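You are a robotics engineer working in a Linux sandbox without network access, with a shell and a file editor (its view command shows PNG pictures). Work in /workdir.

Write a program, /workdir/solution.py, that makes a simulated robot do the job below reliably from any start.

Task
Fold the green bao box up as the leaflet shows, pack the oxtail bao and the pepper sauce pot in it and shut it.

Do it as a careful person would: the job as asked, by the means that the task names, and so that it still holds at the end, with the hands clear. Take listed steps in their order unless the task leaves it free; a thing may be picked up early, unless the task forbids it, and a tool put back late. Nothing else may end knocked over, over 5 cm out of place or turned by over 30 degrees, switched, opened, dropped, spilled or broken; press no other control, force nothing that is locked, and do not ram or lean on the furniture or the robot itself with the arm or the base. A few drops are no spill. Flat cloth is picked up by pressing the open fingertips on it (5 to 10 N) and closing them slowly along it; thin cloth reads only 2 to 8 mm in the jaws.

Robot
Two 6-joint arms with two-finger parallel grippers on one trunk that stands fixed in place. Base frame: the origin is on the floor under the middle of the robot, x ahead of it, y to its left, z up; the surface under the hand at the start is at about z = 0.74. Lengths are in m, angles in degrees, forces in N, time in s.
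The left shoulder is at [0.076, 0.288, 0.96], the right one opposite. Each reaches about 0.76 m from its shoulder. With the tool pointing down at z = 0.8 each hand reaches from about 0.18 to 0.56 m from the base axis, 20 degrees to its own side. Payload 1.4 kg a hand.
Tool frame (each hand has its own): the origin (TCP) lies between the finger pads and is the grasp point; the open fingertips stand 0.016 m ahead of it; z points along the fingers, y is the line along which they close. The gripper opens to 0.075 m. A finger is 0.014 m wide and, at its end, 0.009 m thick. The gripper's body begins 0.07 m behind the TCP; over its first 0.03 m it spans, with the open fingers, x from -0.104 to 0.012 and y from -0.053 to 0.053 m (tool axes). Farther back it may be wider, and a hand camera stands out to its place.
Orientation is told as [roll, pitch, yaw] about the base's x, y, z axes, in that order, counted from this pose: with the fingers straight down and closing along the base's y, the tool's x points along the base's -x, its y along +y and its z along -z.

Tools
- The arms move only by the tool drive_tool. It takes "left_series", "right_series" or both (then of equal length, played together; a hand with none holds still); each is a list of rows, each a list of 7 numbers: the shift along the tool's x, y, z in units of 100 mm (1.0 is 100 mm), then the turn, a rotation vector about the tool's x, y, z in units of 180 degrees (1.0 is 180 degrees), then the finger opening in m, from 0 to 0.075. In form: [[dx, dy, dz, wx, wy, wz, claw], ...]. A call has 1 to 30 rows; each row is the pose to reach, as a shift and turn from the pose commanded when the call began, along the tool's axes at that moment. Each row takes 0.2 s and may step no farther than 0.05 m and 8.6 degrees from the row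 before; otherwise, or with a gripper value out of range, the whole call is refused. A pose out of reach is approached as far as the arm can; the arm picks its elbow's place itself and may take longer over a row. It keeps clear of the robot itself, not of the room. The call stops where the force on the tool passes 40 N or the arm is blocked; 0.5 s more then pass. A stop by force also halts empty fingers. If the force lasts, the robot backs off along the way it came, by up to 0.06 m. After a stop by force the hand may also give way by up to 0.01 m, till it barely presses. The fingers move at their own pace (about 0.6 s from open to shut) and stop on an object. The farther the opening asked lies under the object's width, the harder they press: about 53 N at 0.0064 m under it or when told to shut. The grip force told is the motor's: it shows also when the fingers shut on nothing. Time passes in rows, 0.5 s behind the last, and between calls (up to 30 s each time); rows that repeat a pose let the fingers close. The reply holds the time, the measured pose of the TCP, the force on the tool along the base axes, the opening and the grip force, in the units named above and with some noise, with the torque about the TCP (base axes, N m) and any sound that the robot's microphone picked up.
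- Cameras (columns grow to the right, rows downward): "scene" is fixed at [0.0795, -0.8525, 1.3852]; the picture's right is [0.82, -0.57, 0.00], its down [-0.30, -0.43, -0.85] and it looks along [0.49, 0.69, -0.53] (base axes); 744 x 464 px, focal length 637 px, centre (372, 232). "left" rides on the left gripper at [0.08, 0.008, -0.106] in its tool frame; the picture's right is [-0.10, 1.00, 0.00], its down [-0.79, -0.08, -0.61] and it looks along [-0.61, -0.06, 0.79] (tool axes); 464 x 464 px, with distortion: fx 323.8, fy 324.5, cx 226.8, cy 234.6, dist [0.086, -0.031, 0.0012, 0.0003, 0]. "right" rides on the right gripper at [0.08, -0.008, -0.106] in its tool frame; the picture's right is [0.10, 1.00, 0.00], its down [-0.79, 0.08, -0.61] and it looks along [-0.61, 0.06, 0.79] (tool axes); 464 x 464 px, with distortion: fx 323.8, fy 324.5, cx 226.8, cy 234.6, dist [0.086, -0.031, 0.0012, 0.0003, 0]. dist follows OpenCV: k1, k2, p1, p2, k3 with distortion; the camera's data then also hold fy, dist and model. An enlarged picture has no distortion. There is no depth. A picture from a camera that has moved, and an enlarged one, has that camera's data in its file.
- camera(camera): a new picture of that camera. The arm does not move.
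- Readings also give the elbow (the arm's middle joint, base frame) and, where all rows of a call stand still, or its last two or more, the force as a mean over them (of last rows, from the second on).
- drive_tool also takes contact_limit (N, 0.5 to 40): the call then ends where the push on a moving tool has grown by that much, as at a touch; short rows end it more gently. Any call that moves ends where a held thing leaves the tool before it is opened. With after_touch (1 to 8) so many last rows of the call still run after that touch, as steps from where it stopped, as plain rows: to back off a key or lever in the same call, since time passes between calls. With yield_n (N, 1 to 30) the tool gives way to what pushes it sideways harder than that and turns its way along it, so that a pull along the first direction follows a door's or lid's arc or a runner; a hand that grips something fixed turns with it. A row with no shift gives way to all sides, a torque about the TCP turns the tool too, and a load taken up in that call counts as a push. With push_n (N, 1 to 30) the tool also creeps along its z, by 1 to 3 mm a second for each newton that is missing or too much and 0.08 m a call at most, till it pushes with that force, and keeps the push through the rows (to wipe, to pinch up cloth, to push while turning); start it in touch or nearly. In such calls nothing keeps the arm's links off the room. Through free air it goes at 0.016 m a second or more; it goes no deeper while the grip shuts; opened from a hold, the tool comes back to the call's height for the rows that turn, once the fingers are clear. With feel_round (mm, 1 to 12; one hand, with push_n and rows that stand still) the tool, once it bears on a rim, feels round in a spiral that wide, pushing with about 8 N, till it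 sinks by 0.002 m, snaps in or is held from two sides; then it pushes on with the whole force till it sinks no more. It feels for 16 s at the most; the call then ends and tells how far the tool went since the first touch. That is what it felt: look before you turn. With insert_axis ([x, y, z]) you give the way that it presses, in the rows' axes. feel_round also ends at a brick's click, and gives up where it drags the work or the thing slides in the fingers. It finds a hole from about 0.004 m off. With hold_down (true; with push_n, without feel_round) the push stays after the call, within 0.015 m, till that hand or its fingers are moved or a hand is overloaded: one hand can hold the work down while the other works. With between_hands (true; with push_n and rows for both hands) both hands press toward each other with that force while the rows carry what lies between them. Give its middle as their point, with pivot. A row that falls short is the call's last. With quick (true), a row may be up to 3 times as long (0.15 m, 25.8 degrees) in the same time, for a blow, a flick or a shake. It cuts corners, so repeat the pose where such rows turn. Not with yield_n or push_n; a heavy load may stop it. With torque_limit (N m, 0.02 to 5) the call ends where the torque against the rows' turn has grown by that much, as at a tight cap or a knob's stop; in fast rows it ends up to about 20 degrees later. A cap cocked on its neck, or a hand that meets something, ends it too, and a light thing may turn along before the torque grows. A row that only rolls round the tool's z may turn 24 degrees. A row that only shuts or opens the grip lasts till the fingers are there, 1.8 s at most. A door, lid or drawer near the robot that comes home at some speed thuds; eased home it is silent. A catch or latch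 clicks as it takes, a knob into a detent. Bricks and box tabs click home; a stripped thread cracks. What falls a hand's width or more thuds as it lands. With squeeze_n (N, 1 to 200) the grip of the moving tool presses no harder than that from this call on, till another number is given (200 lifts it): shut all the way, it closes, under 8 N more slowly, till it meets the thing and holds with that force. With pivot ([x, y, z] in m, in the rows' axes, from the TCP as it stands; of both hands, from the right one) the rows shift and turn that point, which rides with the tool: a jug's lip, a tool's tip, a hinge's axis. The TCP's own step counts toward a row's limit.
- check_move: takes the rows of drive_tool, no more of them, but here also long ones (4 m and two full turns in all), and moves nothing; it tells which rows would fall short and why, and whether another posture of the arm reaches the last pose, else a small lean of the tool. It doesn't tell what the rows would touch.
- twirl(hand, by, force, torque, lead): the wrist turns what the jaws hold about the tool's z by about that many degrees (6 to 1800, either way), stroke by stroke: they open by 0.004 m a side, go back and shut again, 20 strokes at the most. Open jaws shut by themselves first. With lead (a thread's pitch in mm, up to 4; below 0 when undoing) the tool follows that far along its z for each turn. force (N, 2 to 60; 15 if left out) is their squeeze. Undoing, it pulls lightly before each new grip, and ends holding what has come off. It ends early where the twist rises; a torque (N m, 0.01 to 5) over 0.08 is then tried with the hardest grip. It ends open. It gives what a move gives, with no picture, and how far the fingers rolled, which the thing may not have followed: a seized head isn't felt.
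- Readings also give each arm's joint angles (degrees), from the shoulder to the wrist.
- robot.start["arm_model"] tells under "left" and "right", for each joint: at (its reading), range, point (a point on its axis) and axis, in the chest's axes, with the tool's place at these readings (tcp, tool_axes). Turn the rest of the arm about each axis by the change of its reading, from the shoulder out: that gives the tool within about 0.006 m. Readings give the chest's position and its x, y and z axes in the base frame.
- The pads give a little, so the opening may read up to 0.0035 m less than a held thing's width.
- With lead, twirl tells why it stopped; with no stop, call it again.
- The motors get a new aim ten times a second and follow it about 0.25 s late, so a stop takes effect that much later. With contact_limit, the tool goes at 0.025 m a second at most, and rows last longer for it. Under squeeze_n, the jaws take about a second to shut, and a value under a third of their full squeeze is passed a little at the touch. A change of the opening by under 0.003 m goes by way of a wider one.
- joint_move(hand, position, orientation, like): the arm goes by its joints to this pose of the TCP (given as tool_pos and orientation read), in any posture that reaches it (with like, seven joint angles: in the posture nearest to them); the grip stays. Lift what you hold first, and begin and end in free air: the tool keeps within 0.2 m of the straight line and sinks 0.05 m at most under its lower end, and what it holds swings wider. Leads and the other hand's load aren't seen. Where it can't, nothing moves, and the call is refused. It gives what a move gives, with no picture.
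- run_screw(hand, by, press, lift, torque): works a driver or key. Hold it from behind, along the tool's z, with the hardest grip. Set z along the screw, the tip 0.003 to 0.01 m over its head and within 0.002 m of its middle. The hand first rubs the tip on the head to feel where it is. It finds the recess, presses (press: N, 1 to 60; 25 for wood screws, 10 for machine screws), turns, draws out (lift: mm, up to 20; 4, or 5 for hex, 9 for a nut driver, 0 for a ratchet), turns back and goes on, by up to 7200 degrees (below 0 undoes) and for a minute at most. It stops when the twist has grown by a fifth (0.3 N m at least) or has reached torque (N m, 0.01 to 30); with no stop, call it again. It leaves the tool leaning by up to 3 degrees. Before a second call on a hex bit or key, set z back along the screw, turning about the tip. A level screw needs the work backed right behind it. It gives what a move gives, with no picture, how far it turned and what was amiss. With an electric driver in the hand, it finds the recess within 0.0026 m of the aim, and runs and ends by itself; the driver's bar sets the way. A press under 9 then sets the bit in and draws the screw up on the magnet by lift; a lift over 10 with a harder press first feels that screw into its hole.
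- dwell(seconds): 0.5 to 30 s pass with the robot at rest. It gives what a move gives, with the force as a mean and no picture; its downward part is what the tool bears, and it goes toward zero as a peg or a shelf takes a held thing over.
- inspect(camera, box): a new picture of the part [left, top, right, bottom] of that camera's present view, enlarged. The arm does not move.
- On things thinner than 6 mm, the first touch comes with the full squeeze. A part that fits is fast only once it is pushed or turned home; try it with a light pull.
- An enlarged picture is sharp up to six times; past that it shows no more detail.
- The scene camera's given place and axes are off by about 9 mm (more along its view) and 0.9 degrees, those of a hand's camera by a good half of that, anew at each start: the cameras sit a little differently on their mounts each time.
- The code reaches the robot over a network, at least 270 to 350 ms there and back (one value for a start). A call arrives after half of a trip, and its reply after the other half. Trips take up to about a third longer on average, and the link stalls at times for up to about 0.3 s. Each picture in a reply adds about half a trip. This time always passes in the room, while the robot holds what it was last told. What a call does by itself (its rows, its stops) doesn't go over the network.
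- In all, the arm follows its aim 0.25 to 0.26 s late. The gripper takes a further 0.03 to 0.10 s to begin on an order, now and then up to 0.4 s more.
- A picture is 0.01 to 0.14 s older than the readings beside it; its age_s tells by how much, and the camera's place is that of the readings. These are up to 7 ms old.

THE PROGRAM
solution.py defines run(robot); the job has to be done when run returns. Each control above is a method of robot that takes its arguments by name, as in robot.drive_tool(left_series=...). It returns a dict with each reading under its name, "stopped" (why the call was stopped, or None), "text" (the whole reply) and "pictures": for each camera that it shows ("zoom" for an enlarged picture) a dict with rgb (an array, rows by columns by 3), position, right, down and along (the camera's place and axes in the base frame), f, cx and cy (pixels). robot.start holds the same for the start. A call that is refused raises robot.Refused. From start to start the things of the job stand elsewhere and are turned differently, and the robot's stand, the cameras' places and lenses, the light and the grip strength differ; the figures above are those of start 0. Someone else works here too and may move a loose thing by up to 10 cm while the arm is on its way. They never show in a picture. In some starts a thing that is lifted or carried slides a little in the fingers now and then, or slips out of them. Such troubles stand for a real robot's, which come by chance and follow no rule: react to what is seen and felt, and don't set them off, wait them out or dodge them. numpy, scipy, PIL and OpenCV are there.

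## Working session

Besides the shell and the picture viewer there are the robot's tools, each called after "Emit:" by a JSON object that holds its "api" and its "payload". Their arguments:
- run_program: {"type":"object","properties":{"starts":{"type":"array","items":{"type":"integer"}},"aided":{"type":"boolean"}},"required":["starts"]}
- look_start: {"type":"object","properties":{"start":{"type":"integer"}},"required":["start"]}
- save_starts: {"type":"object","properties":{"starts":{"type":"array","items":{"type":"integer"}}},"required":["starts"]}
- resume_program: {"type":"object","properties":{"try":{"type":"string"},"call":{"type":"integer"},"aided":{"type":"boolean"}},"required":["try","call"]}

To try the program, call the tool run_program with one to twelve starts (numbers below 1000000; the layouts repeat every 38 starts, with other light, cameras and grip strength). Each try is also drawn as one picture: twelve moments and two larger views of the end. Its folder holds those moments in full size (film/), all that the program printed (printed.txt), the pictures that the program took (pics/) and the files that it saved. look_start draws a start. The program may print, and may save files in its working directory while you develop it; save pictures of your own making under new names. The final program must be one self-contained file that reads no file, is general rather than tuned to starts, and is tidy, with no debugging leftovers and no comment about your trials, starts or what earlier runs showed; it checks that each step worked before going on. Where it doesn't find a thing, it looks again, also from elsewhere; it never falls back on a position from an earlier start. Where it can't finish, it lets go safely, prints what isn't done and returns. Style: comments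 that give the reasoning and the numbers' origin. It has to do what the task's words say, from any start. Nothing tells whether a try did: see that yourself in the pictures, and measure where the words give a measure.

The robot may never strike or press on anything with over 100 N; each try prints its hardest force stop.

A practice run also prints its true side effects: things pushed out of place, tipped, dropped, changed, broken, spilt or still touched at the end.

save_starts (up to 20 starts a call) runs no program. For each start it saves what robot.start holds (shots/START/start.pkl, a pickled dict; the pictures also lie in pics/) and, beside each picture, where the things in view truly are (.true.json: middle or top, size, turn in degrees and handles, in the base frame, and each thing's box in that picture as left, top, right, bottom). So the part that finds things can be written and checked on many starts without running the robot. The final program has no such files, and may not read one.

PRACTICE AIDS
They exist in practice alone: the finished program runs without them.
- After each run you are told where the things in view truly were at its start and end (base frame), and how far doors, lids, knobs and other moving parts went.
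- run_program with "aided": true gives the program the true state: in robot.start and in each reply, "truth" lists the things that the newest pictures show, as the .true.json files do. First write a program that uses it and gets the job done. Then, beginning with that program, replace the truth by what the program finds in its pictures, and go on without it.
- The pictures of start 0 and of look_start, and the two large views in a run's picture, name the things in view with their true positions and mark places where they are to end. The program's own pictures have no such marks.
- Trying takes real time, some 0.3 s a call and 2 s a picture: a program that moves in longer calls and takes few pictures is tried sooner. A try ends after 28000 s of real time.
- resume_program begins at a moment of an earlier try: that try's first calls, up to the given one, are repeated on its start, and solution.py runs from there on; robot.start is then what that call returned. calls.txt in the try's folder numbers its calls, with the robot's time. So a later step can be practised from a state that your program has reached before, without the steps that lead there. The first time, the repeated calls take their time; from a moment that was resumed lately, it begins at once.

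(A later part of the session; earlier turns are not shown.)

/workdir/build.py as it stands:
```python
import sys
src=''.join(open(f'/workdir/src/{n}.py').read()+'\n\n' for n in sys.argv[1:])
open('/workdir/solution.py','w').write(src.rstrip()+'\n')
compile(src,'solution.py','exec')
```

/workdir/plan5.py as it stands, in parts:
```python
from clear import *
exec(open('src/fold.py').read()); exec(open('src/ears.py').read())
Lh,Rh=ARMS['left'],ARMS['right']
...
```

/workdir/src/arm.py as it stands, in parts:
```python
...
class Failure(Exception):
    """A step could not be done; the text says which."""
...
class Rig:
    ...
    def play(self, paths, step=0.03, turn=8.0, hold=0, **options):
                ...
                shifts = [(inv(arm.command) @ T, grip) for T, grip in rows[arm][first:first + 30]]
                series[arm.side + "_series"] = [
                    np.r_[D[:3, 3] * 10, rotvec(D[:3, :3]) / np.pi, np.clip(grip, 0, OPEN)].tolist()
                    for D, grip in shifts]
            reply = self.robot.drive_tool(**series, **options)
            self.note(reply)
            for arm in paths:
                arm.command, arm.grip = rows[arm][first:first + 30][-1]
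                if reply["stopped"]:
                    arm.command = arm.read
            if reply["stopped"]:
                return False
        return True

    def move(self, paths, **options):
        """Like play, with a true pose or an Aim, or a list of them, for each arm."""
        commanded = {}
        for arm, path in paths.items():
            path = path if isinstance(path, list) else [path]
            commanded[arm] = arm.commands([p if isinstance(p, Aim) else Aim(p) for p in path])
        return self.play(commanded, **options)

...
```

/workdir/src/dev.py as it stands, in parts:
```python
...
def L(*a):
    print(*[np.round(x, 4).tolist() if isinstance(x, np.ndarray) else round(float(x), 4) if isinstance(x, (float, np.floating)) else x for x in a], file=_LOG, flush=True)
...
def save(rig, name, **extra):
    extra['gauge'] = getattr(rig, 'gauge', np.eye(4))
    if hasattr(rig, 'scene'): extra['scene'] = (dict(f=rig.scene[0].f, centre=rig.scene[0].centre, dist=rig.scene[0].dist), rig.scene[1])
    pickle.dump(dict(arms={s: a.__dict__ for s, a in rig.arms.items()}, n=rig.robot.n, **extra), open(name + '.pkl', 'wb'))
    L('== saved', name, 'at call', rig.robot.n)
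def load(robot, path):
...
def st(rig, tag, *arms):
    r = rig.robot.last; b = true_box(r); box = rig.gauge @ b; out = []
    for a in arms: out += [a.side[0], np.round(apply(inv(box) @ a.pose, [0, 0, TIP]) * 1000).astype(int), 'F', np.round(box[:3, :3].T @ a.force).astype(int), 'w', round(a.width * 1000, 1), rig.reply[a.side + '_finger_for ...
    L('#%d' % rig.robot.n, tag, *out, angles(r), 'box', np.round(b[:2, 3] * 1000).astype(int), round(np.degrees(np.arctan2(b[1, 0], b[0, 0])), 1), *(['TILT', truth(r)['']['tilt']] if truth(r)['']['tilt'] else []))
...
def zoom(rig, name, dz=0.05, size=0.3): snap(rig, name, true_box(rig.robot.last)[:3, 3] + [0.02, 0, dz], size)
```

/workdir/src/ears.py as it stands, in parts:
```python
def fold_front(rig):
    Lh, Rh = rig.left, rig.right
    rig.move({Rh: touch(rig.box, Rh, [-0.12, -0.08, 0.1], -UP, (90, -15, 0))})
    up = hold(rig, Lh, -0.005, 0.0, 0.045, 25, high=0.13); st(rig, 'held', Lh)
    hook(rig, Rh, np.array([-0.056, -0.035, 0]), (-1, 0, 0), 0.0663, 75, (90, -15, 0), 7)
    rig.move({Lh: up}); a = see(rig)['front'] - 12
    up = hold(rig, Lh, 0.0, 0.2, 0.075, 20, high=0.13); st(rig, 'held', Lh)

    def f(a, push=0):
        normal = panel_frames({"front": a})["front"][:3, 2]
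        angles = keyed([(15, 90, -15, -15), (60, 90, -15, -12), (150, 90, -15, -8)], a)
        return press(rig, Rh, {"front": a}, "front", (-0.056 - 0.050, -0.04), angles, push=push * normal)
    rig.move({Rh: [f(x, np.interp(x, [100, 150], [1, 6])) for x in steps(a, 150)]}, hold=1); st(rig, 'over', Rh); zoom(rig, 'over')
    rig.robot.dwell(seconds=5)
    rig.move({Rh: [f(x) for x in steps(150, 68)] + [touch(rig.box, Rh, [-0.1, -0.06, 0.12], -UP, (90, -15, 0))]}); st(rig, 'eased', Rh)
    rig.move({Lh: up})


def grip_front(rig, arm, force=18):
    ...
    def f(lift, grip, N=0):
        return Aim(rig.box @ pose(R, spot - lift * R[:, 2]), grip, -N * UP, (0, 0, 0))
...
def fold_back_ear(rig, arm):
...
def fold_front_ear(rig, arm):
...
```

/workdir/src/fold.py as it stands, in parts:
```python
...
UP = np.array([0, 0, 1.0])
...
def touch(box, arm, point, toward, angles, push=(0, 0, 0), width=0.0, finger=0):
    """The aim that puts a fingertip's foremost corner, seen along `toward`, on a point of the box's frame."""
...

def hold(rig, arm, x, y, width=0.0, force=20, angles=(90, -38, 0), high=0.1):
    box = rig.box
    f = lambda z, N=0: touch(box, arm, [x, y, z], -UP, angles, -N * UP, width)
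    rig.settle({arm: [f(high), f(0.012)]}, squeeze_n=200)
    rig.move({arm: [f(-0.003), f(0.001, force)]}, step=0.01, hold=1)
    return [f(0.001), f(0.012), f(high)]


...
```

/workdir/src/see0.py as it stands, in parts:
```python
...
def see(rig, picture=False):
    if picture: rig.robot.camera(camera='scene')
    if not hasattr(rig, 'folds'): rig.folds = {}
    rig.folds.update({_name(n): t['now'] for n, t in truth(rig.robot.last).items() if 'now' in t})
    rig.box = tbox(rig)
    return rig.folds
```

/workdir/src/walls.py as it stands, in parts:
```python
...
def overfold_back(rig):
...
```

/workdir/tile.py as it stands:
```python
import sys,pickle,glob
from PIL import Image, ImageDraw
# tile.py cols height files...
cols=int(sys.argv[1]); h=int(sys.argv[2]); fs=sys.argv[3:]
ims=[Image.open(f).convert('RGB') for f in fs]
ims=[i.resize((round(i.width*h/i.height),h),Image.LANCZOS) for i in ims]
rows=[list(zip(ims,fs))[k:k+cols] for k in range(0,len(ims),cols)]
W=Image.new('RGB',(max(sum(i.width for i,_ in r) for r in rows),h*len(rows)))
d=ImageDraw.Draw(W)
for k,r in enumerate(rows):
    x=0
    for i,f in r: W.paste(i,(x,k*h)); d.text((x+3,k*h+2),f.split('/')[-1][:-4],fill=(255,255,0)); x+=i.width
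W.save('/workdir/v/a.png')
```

```bash
cd /workdir; R=$(ls -d runs/*|tail -1); cat $R/log.txt $R/printed.txt; python3 tile.py 3 330 $R/s_*
```

```text
resume left off by [0.0012, 0.3606]
resume right off by [0.0005, 0.13]
#143 begin bw=42 rfe=1 box [375, -6] 13.7
#146 held r [-2, -197, 3] F [-1, -1, 18] w 74.7 0.0 bw=42 rfe=1 box [375, -6] 13.7
#147 entry l [133, 177, 36] F [2, 2, -1] w 0.0 40.8 rfe=1 box [375, -6] 13.7
#148 under l [140, 69, 39] F [0, 1, 1] w 0.0 41.0 bw=42 rfe=2 row=2 box [375, -6] 13.7 TILT 2
#149 over l [14, 61, 35] F [4, 1, 5] w 0.0 40.7 bw=144 lbe=-6 llw=1 rbe=-6 box [374, -7] 14.1
#151 eased l [88, 69, 50] F [0, 0, -2] w 0.0 40.7 bw=84 lbe=-1 llw=1 rbe=-1 rfe=1 box [374, -7] 14.1
   #154 drive_tool None {'left hand out of reach, approached as far as the arm can': 'row 13 (row 13: the arm would meet the other arm; short by 0.003 m and 1.0 degrees)'}
#155 held l [74, 226, 41] F [-1, 2, 1] w 45.1 0.1 bw=85 lbe=-1 lfe=1 llw=1 l=1 rbe=-1 tf=-1 box [328, -153] 31.3
   #157 drive_tool None {'right hand out of reach, approached as far as the arm can': 'row 2 (row 2: the arm would meet the other arm; short by 0.006 m and 0.0 degrees)'}
#158 caught r [0, 99, 9] F [-9, -2, -3] w 0.2 40.8 bw=85 lbe=-1 lfe=1 llw=1 l=1 rbe=-1 tf=-1 box [328, -153] 31.5
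   #159 drive_tool None {'right hand out of reach, approached as far as the arm can': 'row 7 (row 7: the arm would meet the other arm; short by 0.005 m and 1.0 degrees)'}
#159 carried r [6, 98, 57] F [-6, 0, -2] w 0.2 40.6 bw=85 lbe=-1 lfe=1 llw=1 l=1 rbe=-1 tf=-1 box [328, -153] 31.3
#160 let go r [-30, 122, 69] F [1, -1, 0] w 0.2 40.9 bw=84 lbe=-1 lfe=1 llw=1 l=1 rfe=1 tf=-1 box [328, -153] 31.3
   #161 drive_tool None {'left hand out of reach, approached as far as the arm can': 'row 5 (row 5: the arm would meet the other arm; short by 0.022 m and 4.0 degrees)'}
   #162 drive_tool None {'left hand out of reach, approached as far as the arm can': 'row 1 (row 1: the arm would meet the other arm; short by 0.029 m and 3.0 degrees)'}
   #163 drive_tool None {'left hand out of reach, approached as far as the arm can': 'row 1 (row 1: the arm would meet the other arm; short by 0.008 m and 2.0 degrees)'}
#163 held l [96, 131, 98] F [0, 0, 1] w 75.0 0.1 bw=79 lbe=-1 lfe=1 l=1 rfe=1 tf=-1 box [331, -156] 30.2
   #164 drive_tool None {'right hand out of reach, approached as far as the arm can': "row 4 (row 4: the arm would meet the robot's body; short by 0.012 m and 1.0 degrees)"}
#164 over r [-76, 43, 26] F [0, 1, 0] w 0.2 40.5 bw=79 lbe=-1 lfe=1 l=1 rfe=1 tf=-1 box [331, -156] 30.1
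   #167 drive_tool None {'right hand out of reach, approached as far as the arm can': "row 1 (row 1: the arm would meet the robot's body; short by 0.013 m and 3.0 degrees)"}
#167 eased r [-76, 42, 26] F [0, 0, -1] w 0.2 40.5 bw=79 lbe=-1 lfe=1 l=1 rfe=1 tf=-1 box [331, -156] 30.1
== saved walls at call 169
   #170 drive_tool None {'left hand out of reach, approached as far as the arm can': 'row 6 (row 6: the arm would meet the other arm; short by 0.01 m and 5.0 degrees)'}
   #171 drive_tool None {'left hand out of reach, approached as far as the arm can': 'row 1 (row 1: the arm would meet the other arm; short by 0.012 m and 1.0 degrees)'}
#173 gripped l [17, 78, 218] F [1, 1, 3] w 0.0 41.0 bw=79 lbe=-1 lfe=1 l=1 rfe=1 tf=-1 box [331, -156] 30.1
   #174 drive_tool None {'right hand out of reach, approached as far as the arm can': 'row 5 (row 5: joint 6 at its end (1 is at the shoulder); short by 0.01 m and 2.0 degrees)'}
#175 behind r [5, -45, 6] F [-3, -2, 8] w 0.2 40.6 bw=78 rbe=-1 rfe=1 tf=-1 box [336, -152] 30.5
#176 ear 45 r [1, -44, 6] F [1, -2, 5] w 0.2 40.4 bw=76 rbe=-1 rfe=1 tf=-1 box [325, -150] 29.4
#177 ear 100 r [0, -42, 7] F [-1, -3, 7] w 0.2 40.6 bw=74 lbe=-1 rbe=-1 rfe=1 tf=-1 box [316, -117] 26.3
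   #178 drive_tool stopped in row 8 (right hand): the force on the tool passed its limit at 44 N (the readings are from after the stop); the commanded pose is now the measured one {'stops so far': '1, the hardest at 44 N', 'stopped in row 8 (right hand)': 'the force on the tool passed its limit at 44 N (the readings are from after the stop); the commanded pose is now the measured one'}
#178 ear 162 r [5, -42, 14] F [0, 0, 2] w 0.2 0.1 bw=72 lbe=-1 rbe=-1 tf=-1 box [319, -97] 24.5
   #180 drive_tool None {'right hand out of reach, approached as far as the arm can': 'row 6 (row 6: joint 6 at its end (1 is at the shoulder); short by 0.004 m and 1.0 degrees)', 'stops so far': '1, the hardest at 44 N'}
#180 eased r [10, -126, 21] F [-2, 3, 1] w 0.2 0.0 bw=72 lbe=-1 rbe=-1 tf=-1 box [325, -100] 25.9
   #181 drive_tool stopped in row 6 (right hand): the force on the tool passed its limit at 62 N (the readings are from after the stop); the commanded pose is now the measured one {'stops so far': '2, the hardest at 62 N', 'stopped in row 6 (right hand)': 'the force on the tool passed its limit at 62 N (the readings are from after the stop); the commanded pose is now the measured one'}
   #182 drive_tool None {'right hand out of reach, approached as far as the arm can': 'row 2 (row 2: joint 6 at its end (1 is at the shoulder); short by 0.02 m and 7.0 degrees)', 'stops so far': '2, the hardest at 62 N'}
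#182 behind r [-18, -119, 6] F [2, 2, 4] w 0.2 0.0 bw=72 lbe=-1 rbe=-1 tf=-1 box [316, -105] 26.4
   #183 drive_tool None {'stops so far': '2, the hardest at 62 N'}
#183 ear 45 r [-43, -96, 33] F [0, 0, -1] w 18.4 0.0 bw=72 lbe=-1 rbe=-1 tf=-1 box [311, -108] 25.0
   #184 drive_tool None {'stops so far': '2, the hardest at 62 N'}
#184 ear 125 r [-52, -47, 25] F [2, -1, -1] w 59.9 0.0 bw=72 rbe=-1 tf=-1 box [311, -108] 25.0
   #185 drive_tool None {'right hand out of reach, approached as far as the arm can': 'row 5 (row 5: joint 3 at its end (1 is at the shoulder); short by 0.001 m and 6.0 degrees)', 'stops so far': '2, the hardest at 62 N'}
#185 squeezed r [-59, -48, 32] F [1, 3, -1] w 53.2 0.0 bw=72 rbe=-1 tf=-1 box [337, -94] 28.4
   #187 drive_tool None {'right hand out of reach, approached as far as the arm can': 'row 5 (row 5: joint 3, 6 at its end (1 is at the shoulder); short by 0.015 m and 0.0 degrees)', 'stops so far': '2, the hardest at 62 N'}
#187 eased r [-79, -72, 49] F [1, 0, -2] w 40.2 0.1 bw=72 rbe=-1 tf=-1 box [337, -94] 28.4
== saved rears at call 187
```

View /workdir/v/a.png

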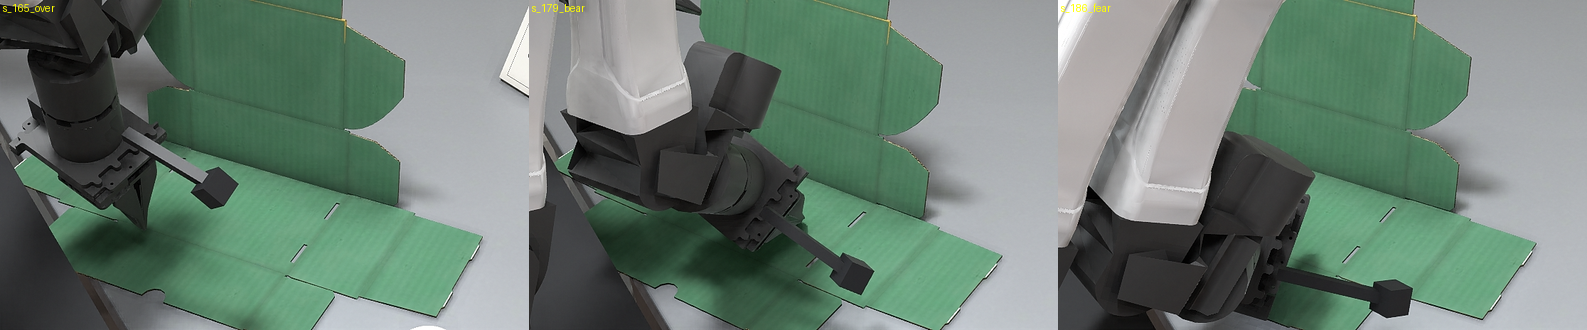

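```bash
cd /workdir; python3 - <<'E'
s=open('src/arm.py').read()
s=s.replace("""            if reply["stopped"]:
                return False
""","""            if reply["stopped"]:
                if "contact_limit" in options:
                    return False
                raise Failure("a move was stopped: " + reply["stopped"])
            if any("out of reach" in key for key in reply):
                raise Failure("a pose was out of reach")
""")
open('src/arm.py','w').write(s)
s=open('src/fold.py').read()
s=s.replace("def hold(","""def beside(rig, arm):
    \"\"\"A pose on the arm's own side from which all work on the box can be reached in a straight line.\"\"\"
    return touch(rig.box, arm, [-0.01, arm.sign * 0.22, 0.13], -UP, (90, -30, 0))


def hold(""")
open('src/fold.py','w').write(s)
s=open('src/ears.py').read()
s=s.replace("""    rig.move({Rh: touch(rig.box, Rh, [-0.12, -0.08, 0.1], -UP, (90, -15, 0))})
""","""    rig.move({Lh: beside(rig, Lh), Rh: touch(rig.box, Rh, [-0.12, -0.08, 0.1], -UP, (90, -15, 0))})
""")
s=s.replace("""    rig.move({Lh: up})


def grip""","""    rig.move({Lh: up + [beside(rig, Lh)], Rh: beside(rig, Rh)})


def grip""")
open('src/ears.py','w').write(s)
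s=open('src/dev.py').read()
s+='''
def guarded(f):
    def run(robot):
        try: f(robot)
        except Failure as e: L('FAILURE', e)
    return run
'''
open('src/dev.py','w').write(s)
E
cat > src/g2.py <<'E'
@guarded
def run(robot):
    rig, d = load(robot, '038_start0/back1'); Lh, Rh = rig.left, rig.right
    see(rig, True); st(rig, 'begin')
    overfold_back(rig); see(rig)
    fold_front(rig); see(rig, True); save(rig, 'walls')
    if rig.folds['front'] < 70: return
    up = grip_front(rig, Lh); see(rig)
    fold_back_ear(rig, Rh); see(rig)
    fold_front_ear(rig, Rh); see(rig); rig.move({Lh: up + [beside(rig, Lh)], Rh: beside(rig, Rh)}); save(rig, 'rears'); zoom(rig, 'end')
E
python3 build.py base model vision0 arm calib dev see0 fold move walls ears g2
```

```text
(no output)
```

Emit:
{"api": "resume_program", "payload": {"try": "038_start0", "call": 142, "aided": true}}

```text
start 0: the program ran to its end; ended at 315 s after 12 calls; force stops 0; side effects: none; picture: runs/040_start0/film.png
truly, at the start (base frame, m): green bao box middle [0.37, -0.074, 0.741], turned -84.0 degrees; oxtail bao middle [0.436, 0.278, 0.761], turned 51.0 degrees; green bao box inside top [0.374, -0.074, 0.742], turned -84.0 degrees; pepper sauce pot middle [0.504, -0.331, 0.756], turned -177.0 degrees; green bao box left wall top middle [0.354, 0.085, 0.741], turned to 0.0 degrees (shut 90.0, open 0.0); green bao box left outer wall middle [0.358, 0.049, 0.741], turned to -0.0 degrees (shut 90.0, open 0.0); green bao box left inner wall middle [0.351, 0.12, 0.741], turned to 0.0 degrees (shut 90.0, open 0.0); green bao box left front ear middle [0.272, 0.029, 0.741], turned to -0.0 degrees (shut 90.0, open 0.0); green bao box left back ear middle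 [0.446, 0.047, 0.741], turned to 0.0 degrees (shut 90.0, open 0.0); green bao box right wall top middle [0.387, -0.234, 0.741], turned to 0.0 degrees (shut 90.0, open 0.0); green bao box right inner wall middle [0.39, -0.269, 0.741], turned to 0.0 degrees (shut 90.0, open 0.0); green bao box right outer wall middle [0.383, -0.198, 0.741], turned to -0.0 degrees (shut 90.0, open 0.0); green bao box right front ear middle [0.294, -0.196, 0.741], turned to -0.0 degrees (shut 90.0, open 0.0); green bao box front wall middle [0.282, -0.083, 0.741], turned to 0.0 degrees (shut 90.0, open 0.0); green bao box right back ear middle [0.469, -0.178, 0.741], turned to 0.0 degrees (shut 90.0, open 0.0); green bao box back wall middle [0.46, -0.065, 0.741], turned to -0.0 degrees (shut 90.0, open 0.0)
truly, at the end (base frame, m): green bao box middle [0.374, -0.006, 0.741], turned -76.0 degrees; oxtail bao middle [0.418, 0.5, 0.761], turned 50.0 degrees; green bao box inside top [0.378, -0.005, 0.742], turned -76.0 degrees; pepper sauce pot middle [0.362, -0.425, 0.756], turned -177.0 degrees; green bao box lid middle [0.439, 0.01, 0.862], turned to 0.5 degrees (shut 90.0, open 0.0); green bao box tuck flap middle [0.447, 0.012, 0.947], turned to -0.8 degrees (shut 90.0, open 0.0); green bao box left lid wing middle [0.412, 0.114, 0.863], turned to 1.1 degrees (shut 90.0, open 0.0); green bao box right front ear middle [0.316, -0.138, 0.742], turned to 1.2 degrees (shut 90.0, open 0.0); green bao box back wall middle [0.431, 0.008, 0.774], turned to 84.4 degrees (shut 90.0, open 0.0); green bao box right lid wing middle [0.465, -0.094, 0.863], turned to 0.3 degrees (shut 90.0, open 0.0); green bao box front wall middle [0.287, -0.028, 0.741], turned to 0.2 degrees (shut 90.0, open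 0.0); green bao box left back ear middle [0.404, 0.118, 0.773], turned to -1.1 degrees (shut 90.0, open 0.0); green bao box right outer wall middle [0.404, -0.127, 0.741], turned to 0.0 degrees (shut 90.0, open 0.0); green bao box right back ear middle [0.459, -0.102, 0.773], turned to -1.1 degrees (shut 90.0, open 0.0); green bao box left outer wall middle [0.343, 0.114, 0.741], turned to 0.0 degrees (shut 90.0, open 0.0); green bao box right wall top middle [0.413, -0.162, 0.741], turned to -0.5 degrees (shut 90.0, open 0.0)
truly, parts that move: green bao box left wall top turns from 90 (shut) to 0 (open) degrees: 0 at the start, -0.2 to 0 on the way, -0.1 at the end; green bao box left outer wall turns from 90 (shut) to 0 (open) degrees: -0 at the start, -0.6 to -0 on the way, 0 at the end; green bao box left inner wall turns from 90 (shut) to 0 (open) degrees: 0 at the start, 0 to 0.3 on the way, 0.3 at the end; green bao box left front ear turns from 90 (shut) to 0 (open) degrees: -0 at the start, -0 to -0 on the way, 0 at the end; green bao box left back ear turns from 90 (shut) to 0 (open) degrees: 0 at the start, -13.7 to 0.1 on the way, -1.1 at the end; green bao box right wall top turns from 90 (shut) to 0 (open) degrees: 0 at the start, -0.5 to 0.2 on the way, -0.5 at the end; green bao box right inner wall turns from 90 (shut) to 0 (open) degrees: 0 at the start, 0 to 0.6 on the way, 0.5 at the end; green bao box right outer wall turns from 90 (shut) to 0 (open) degrees: -0 at the start, -0 to 2 on the way, 0 at the end
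```

```bash
cd /workdir; R=$(ls -d runs/*|tail -1); cat $R/log.txt $R/printed.txt; python3 tile.py 2 360 $R/s_*
```

```text
resume left off by [0.0012, 0.3606]
resume right off by [0.0005, 0.13]
#143 begin bw=42 rfe=1 box [375, -6] 13.7
#146 held r [0, -197, 3] F [-1, -1, 17] w 75.0 0.0 bw=42 rfe=1 box [375, -6] 13.7
#147 entry l [134, 177, 36] F [5, 1, -3] w 0.0 41.2 rfe=1 box [375, -6] 13.7
#148 under l [139, 70, 39] F [1, 2, 1] w 0.0 40.9 bw=42 rfe=2 row=2 box [375, -7] 13.7 TILT 2
#149 over l [14, 61, 35] F [3, 3, 5] w 0.0 40.2 bw=145 lbe=-6 llw=1 rbe=-6 box [374, -7] 14.1
#151 eased l [87, 70, 47] F [0, 0, 0] w 0.0 41.1 bw=84 lbe=-1 llw=1 rbe=-1 rfe=1 box [374, -7] 14.1
   #154 drive_tool None {'left hand out of reach, approached as far as the arm can': 'row 8 (row 8: the arm would meet the other arm; short by 0.005 m and 0.0 degrees)'}
FAILURE a pose was out of reachTraceback (most recent call last):
  File "/workdir/tile.py", line 5, in <module>
    ims=[Image.open(f).convert('RGB') for f in fs]
         ~~~~~~~~~~^^^
    fp = builtins.open(filename, "rb")
FileNotFoundError: [Errno 2] No such file or directory: 'runs/040_start0/s_*'
```

View /workdir/v/a.png

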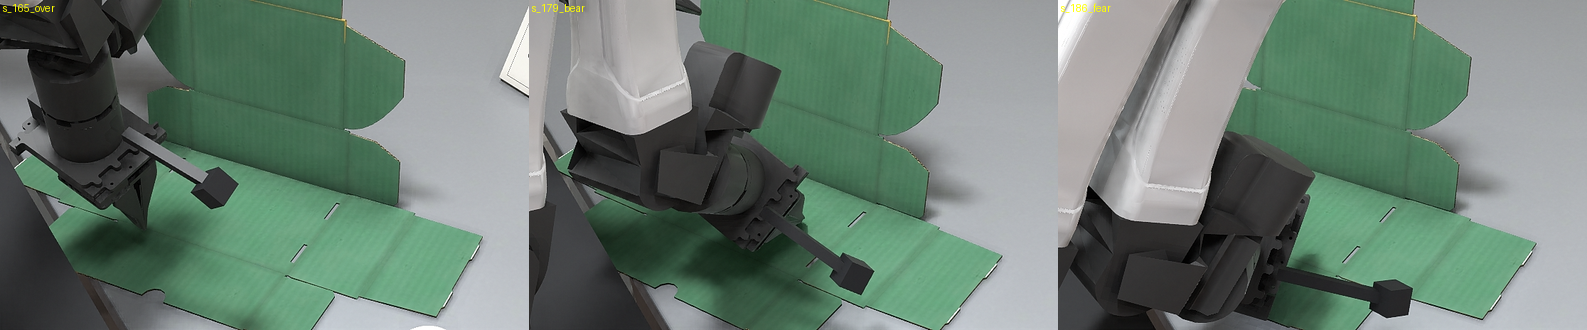

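```bash
cd /workdir; ls; wc -l src/*.py
```

```text
body.py
build.py
clear.py
errmodel.py
fitcal.py
geo1.py
lag.py
layouts.py
offline.py
pics
plan1.py
plan2.py
plan3.py
plan4.py
plan5.py
reach.py
rect.py
runs
shots
solution.py
src
start0
tables.py
tile.py
tips.py
v
  187 src/arm.py
   70 src/base.py
   78 src/calib.py
   82 src/dev.py
   19 src/e1.py
   23 src/e2.py
   16 src/e3.py
   18 src/e4.py
   26 src/e5.py
   28 src/e6.py
   32 src/e7.py
   23 src/e_cal.py
   19 src/e_tip.py
   96 src/ears.py
   20 src/f1.py
    8 src/f2.py
   32 src/f3.py
   26 src/f4.py
   61 src/fold.py
   35 src/g1.py
   10 src/g2.py
   23 src/g3.py
  124 src/model.py
   35 src/move.py
   11 src/see0.py
   25 src/vision0.py
   50 src/walls.py
 1177 total
```

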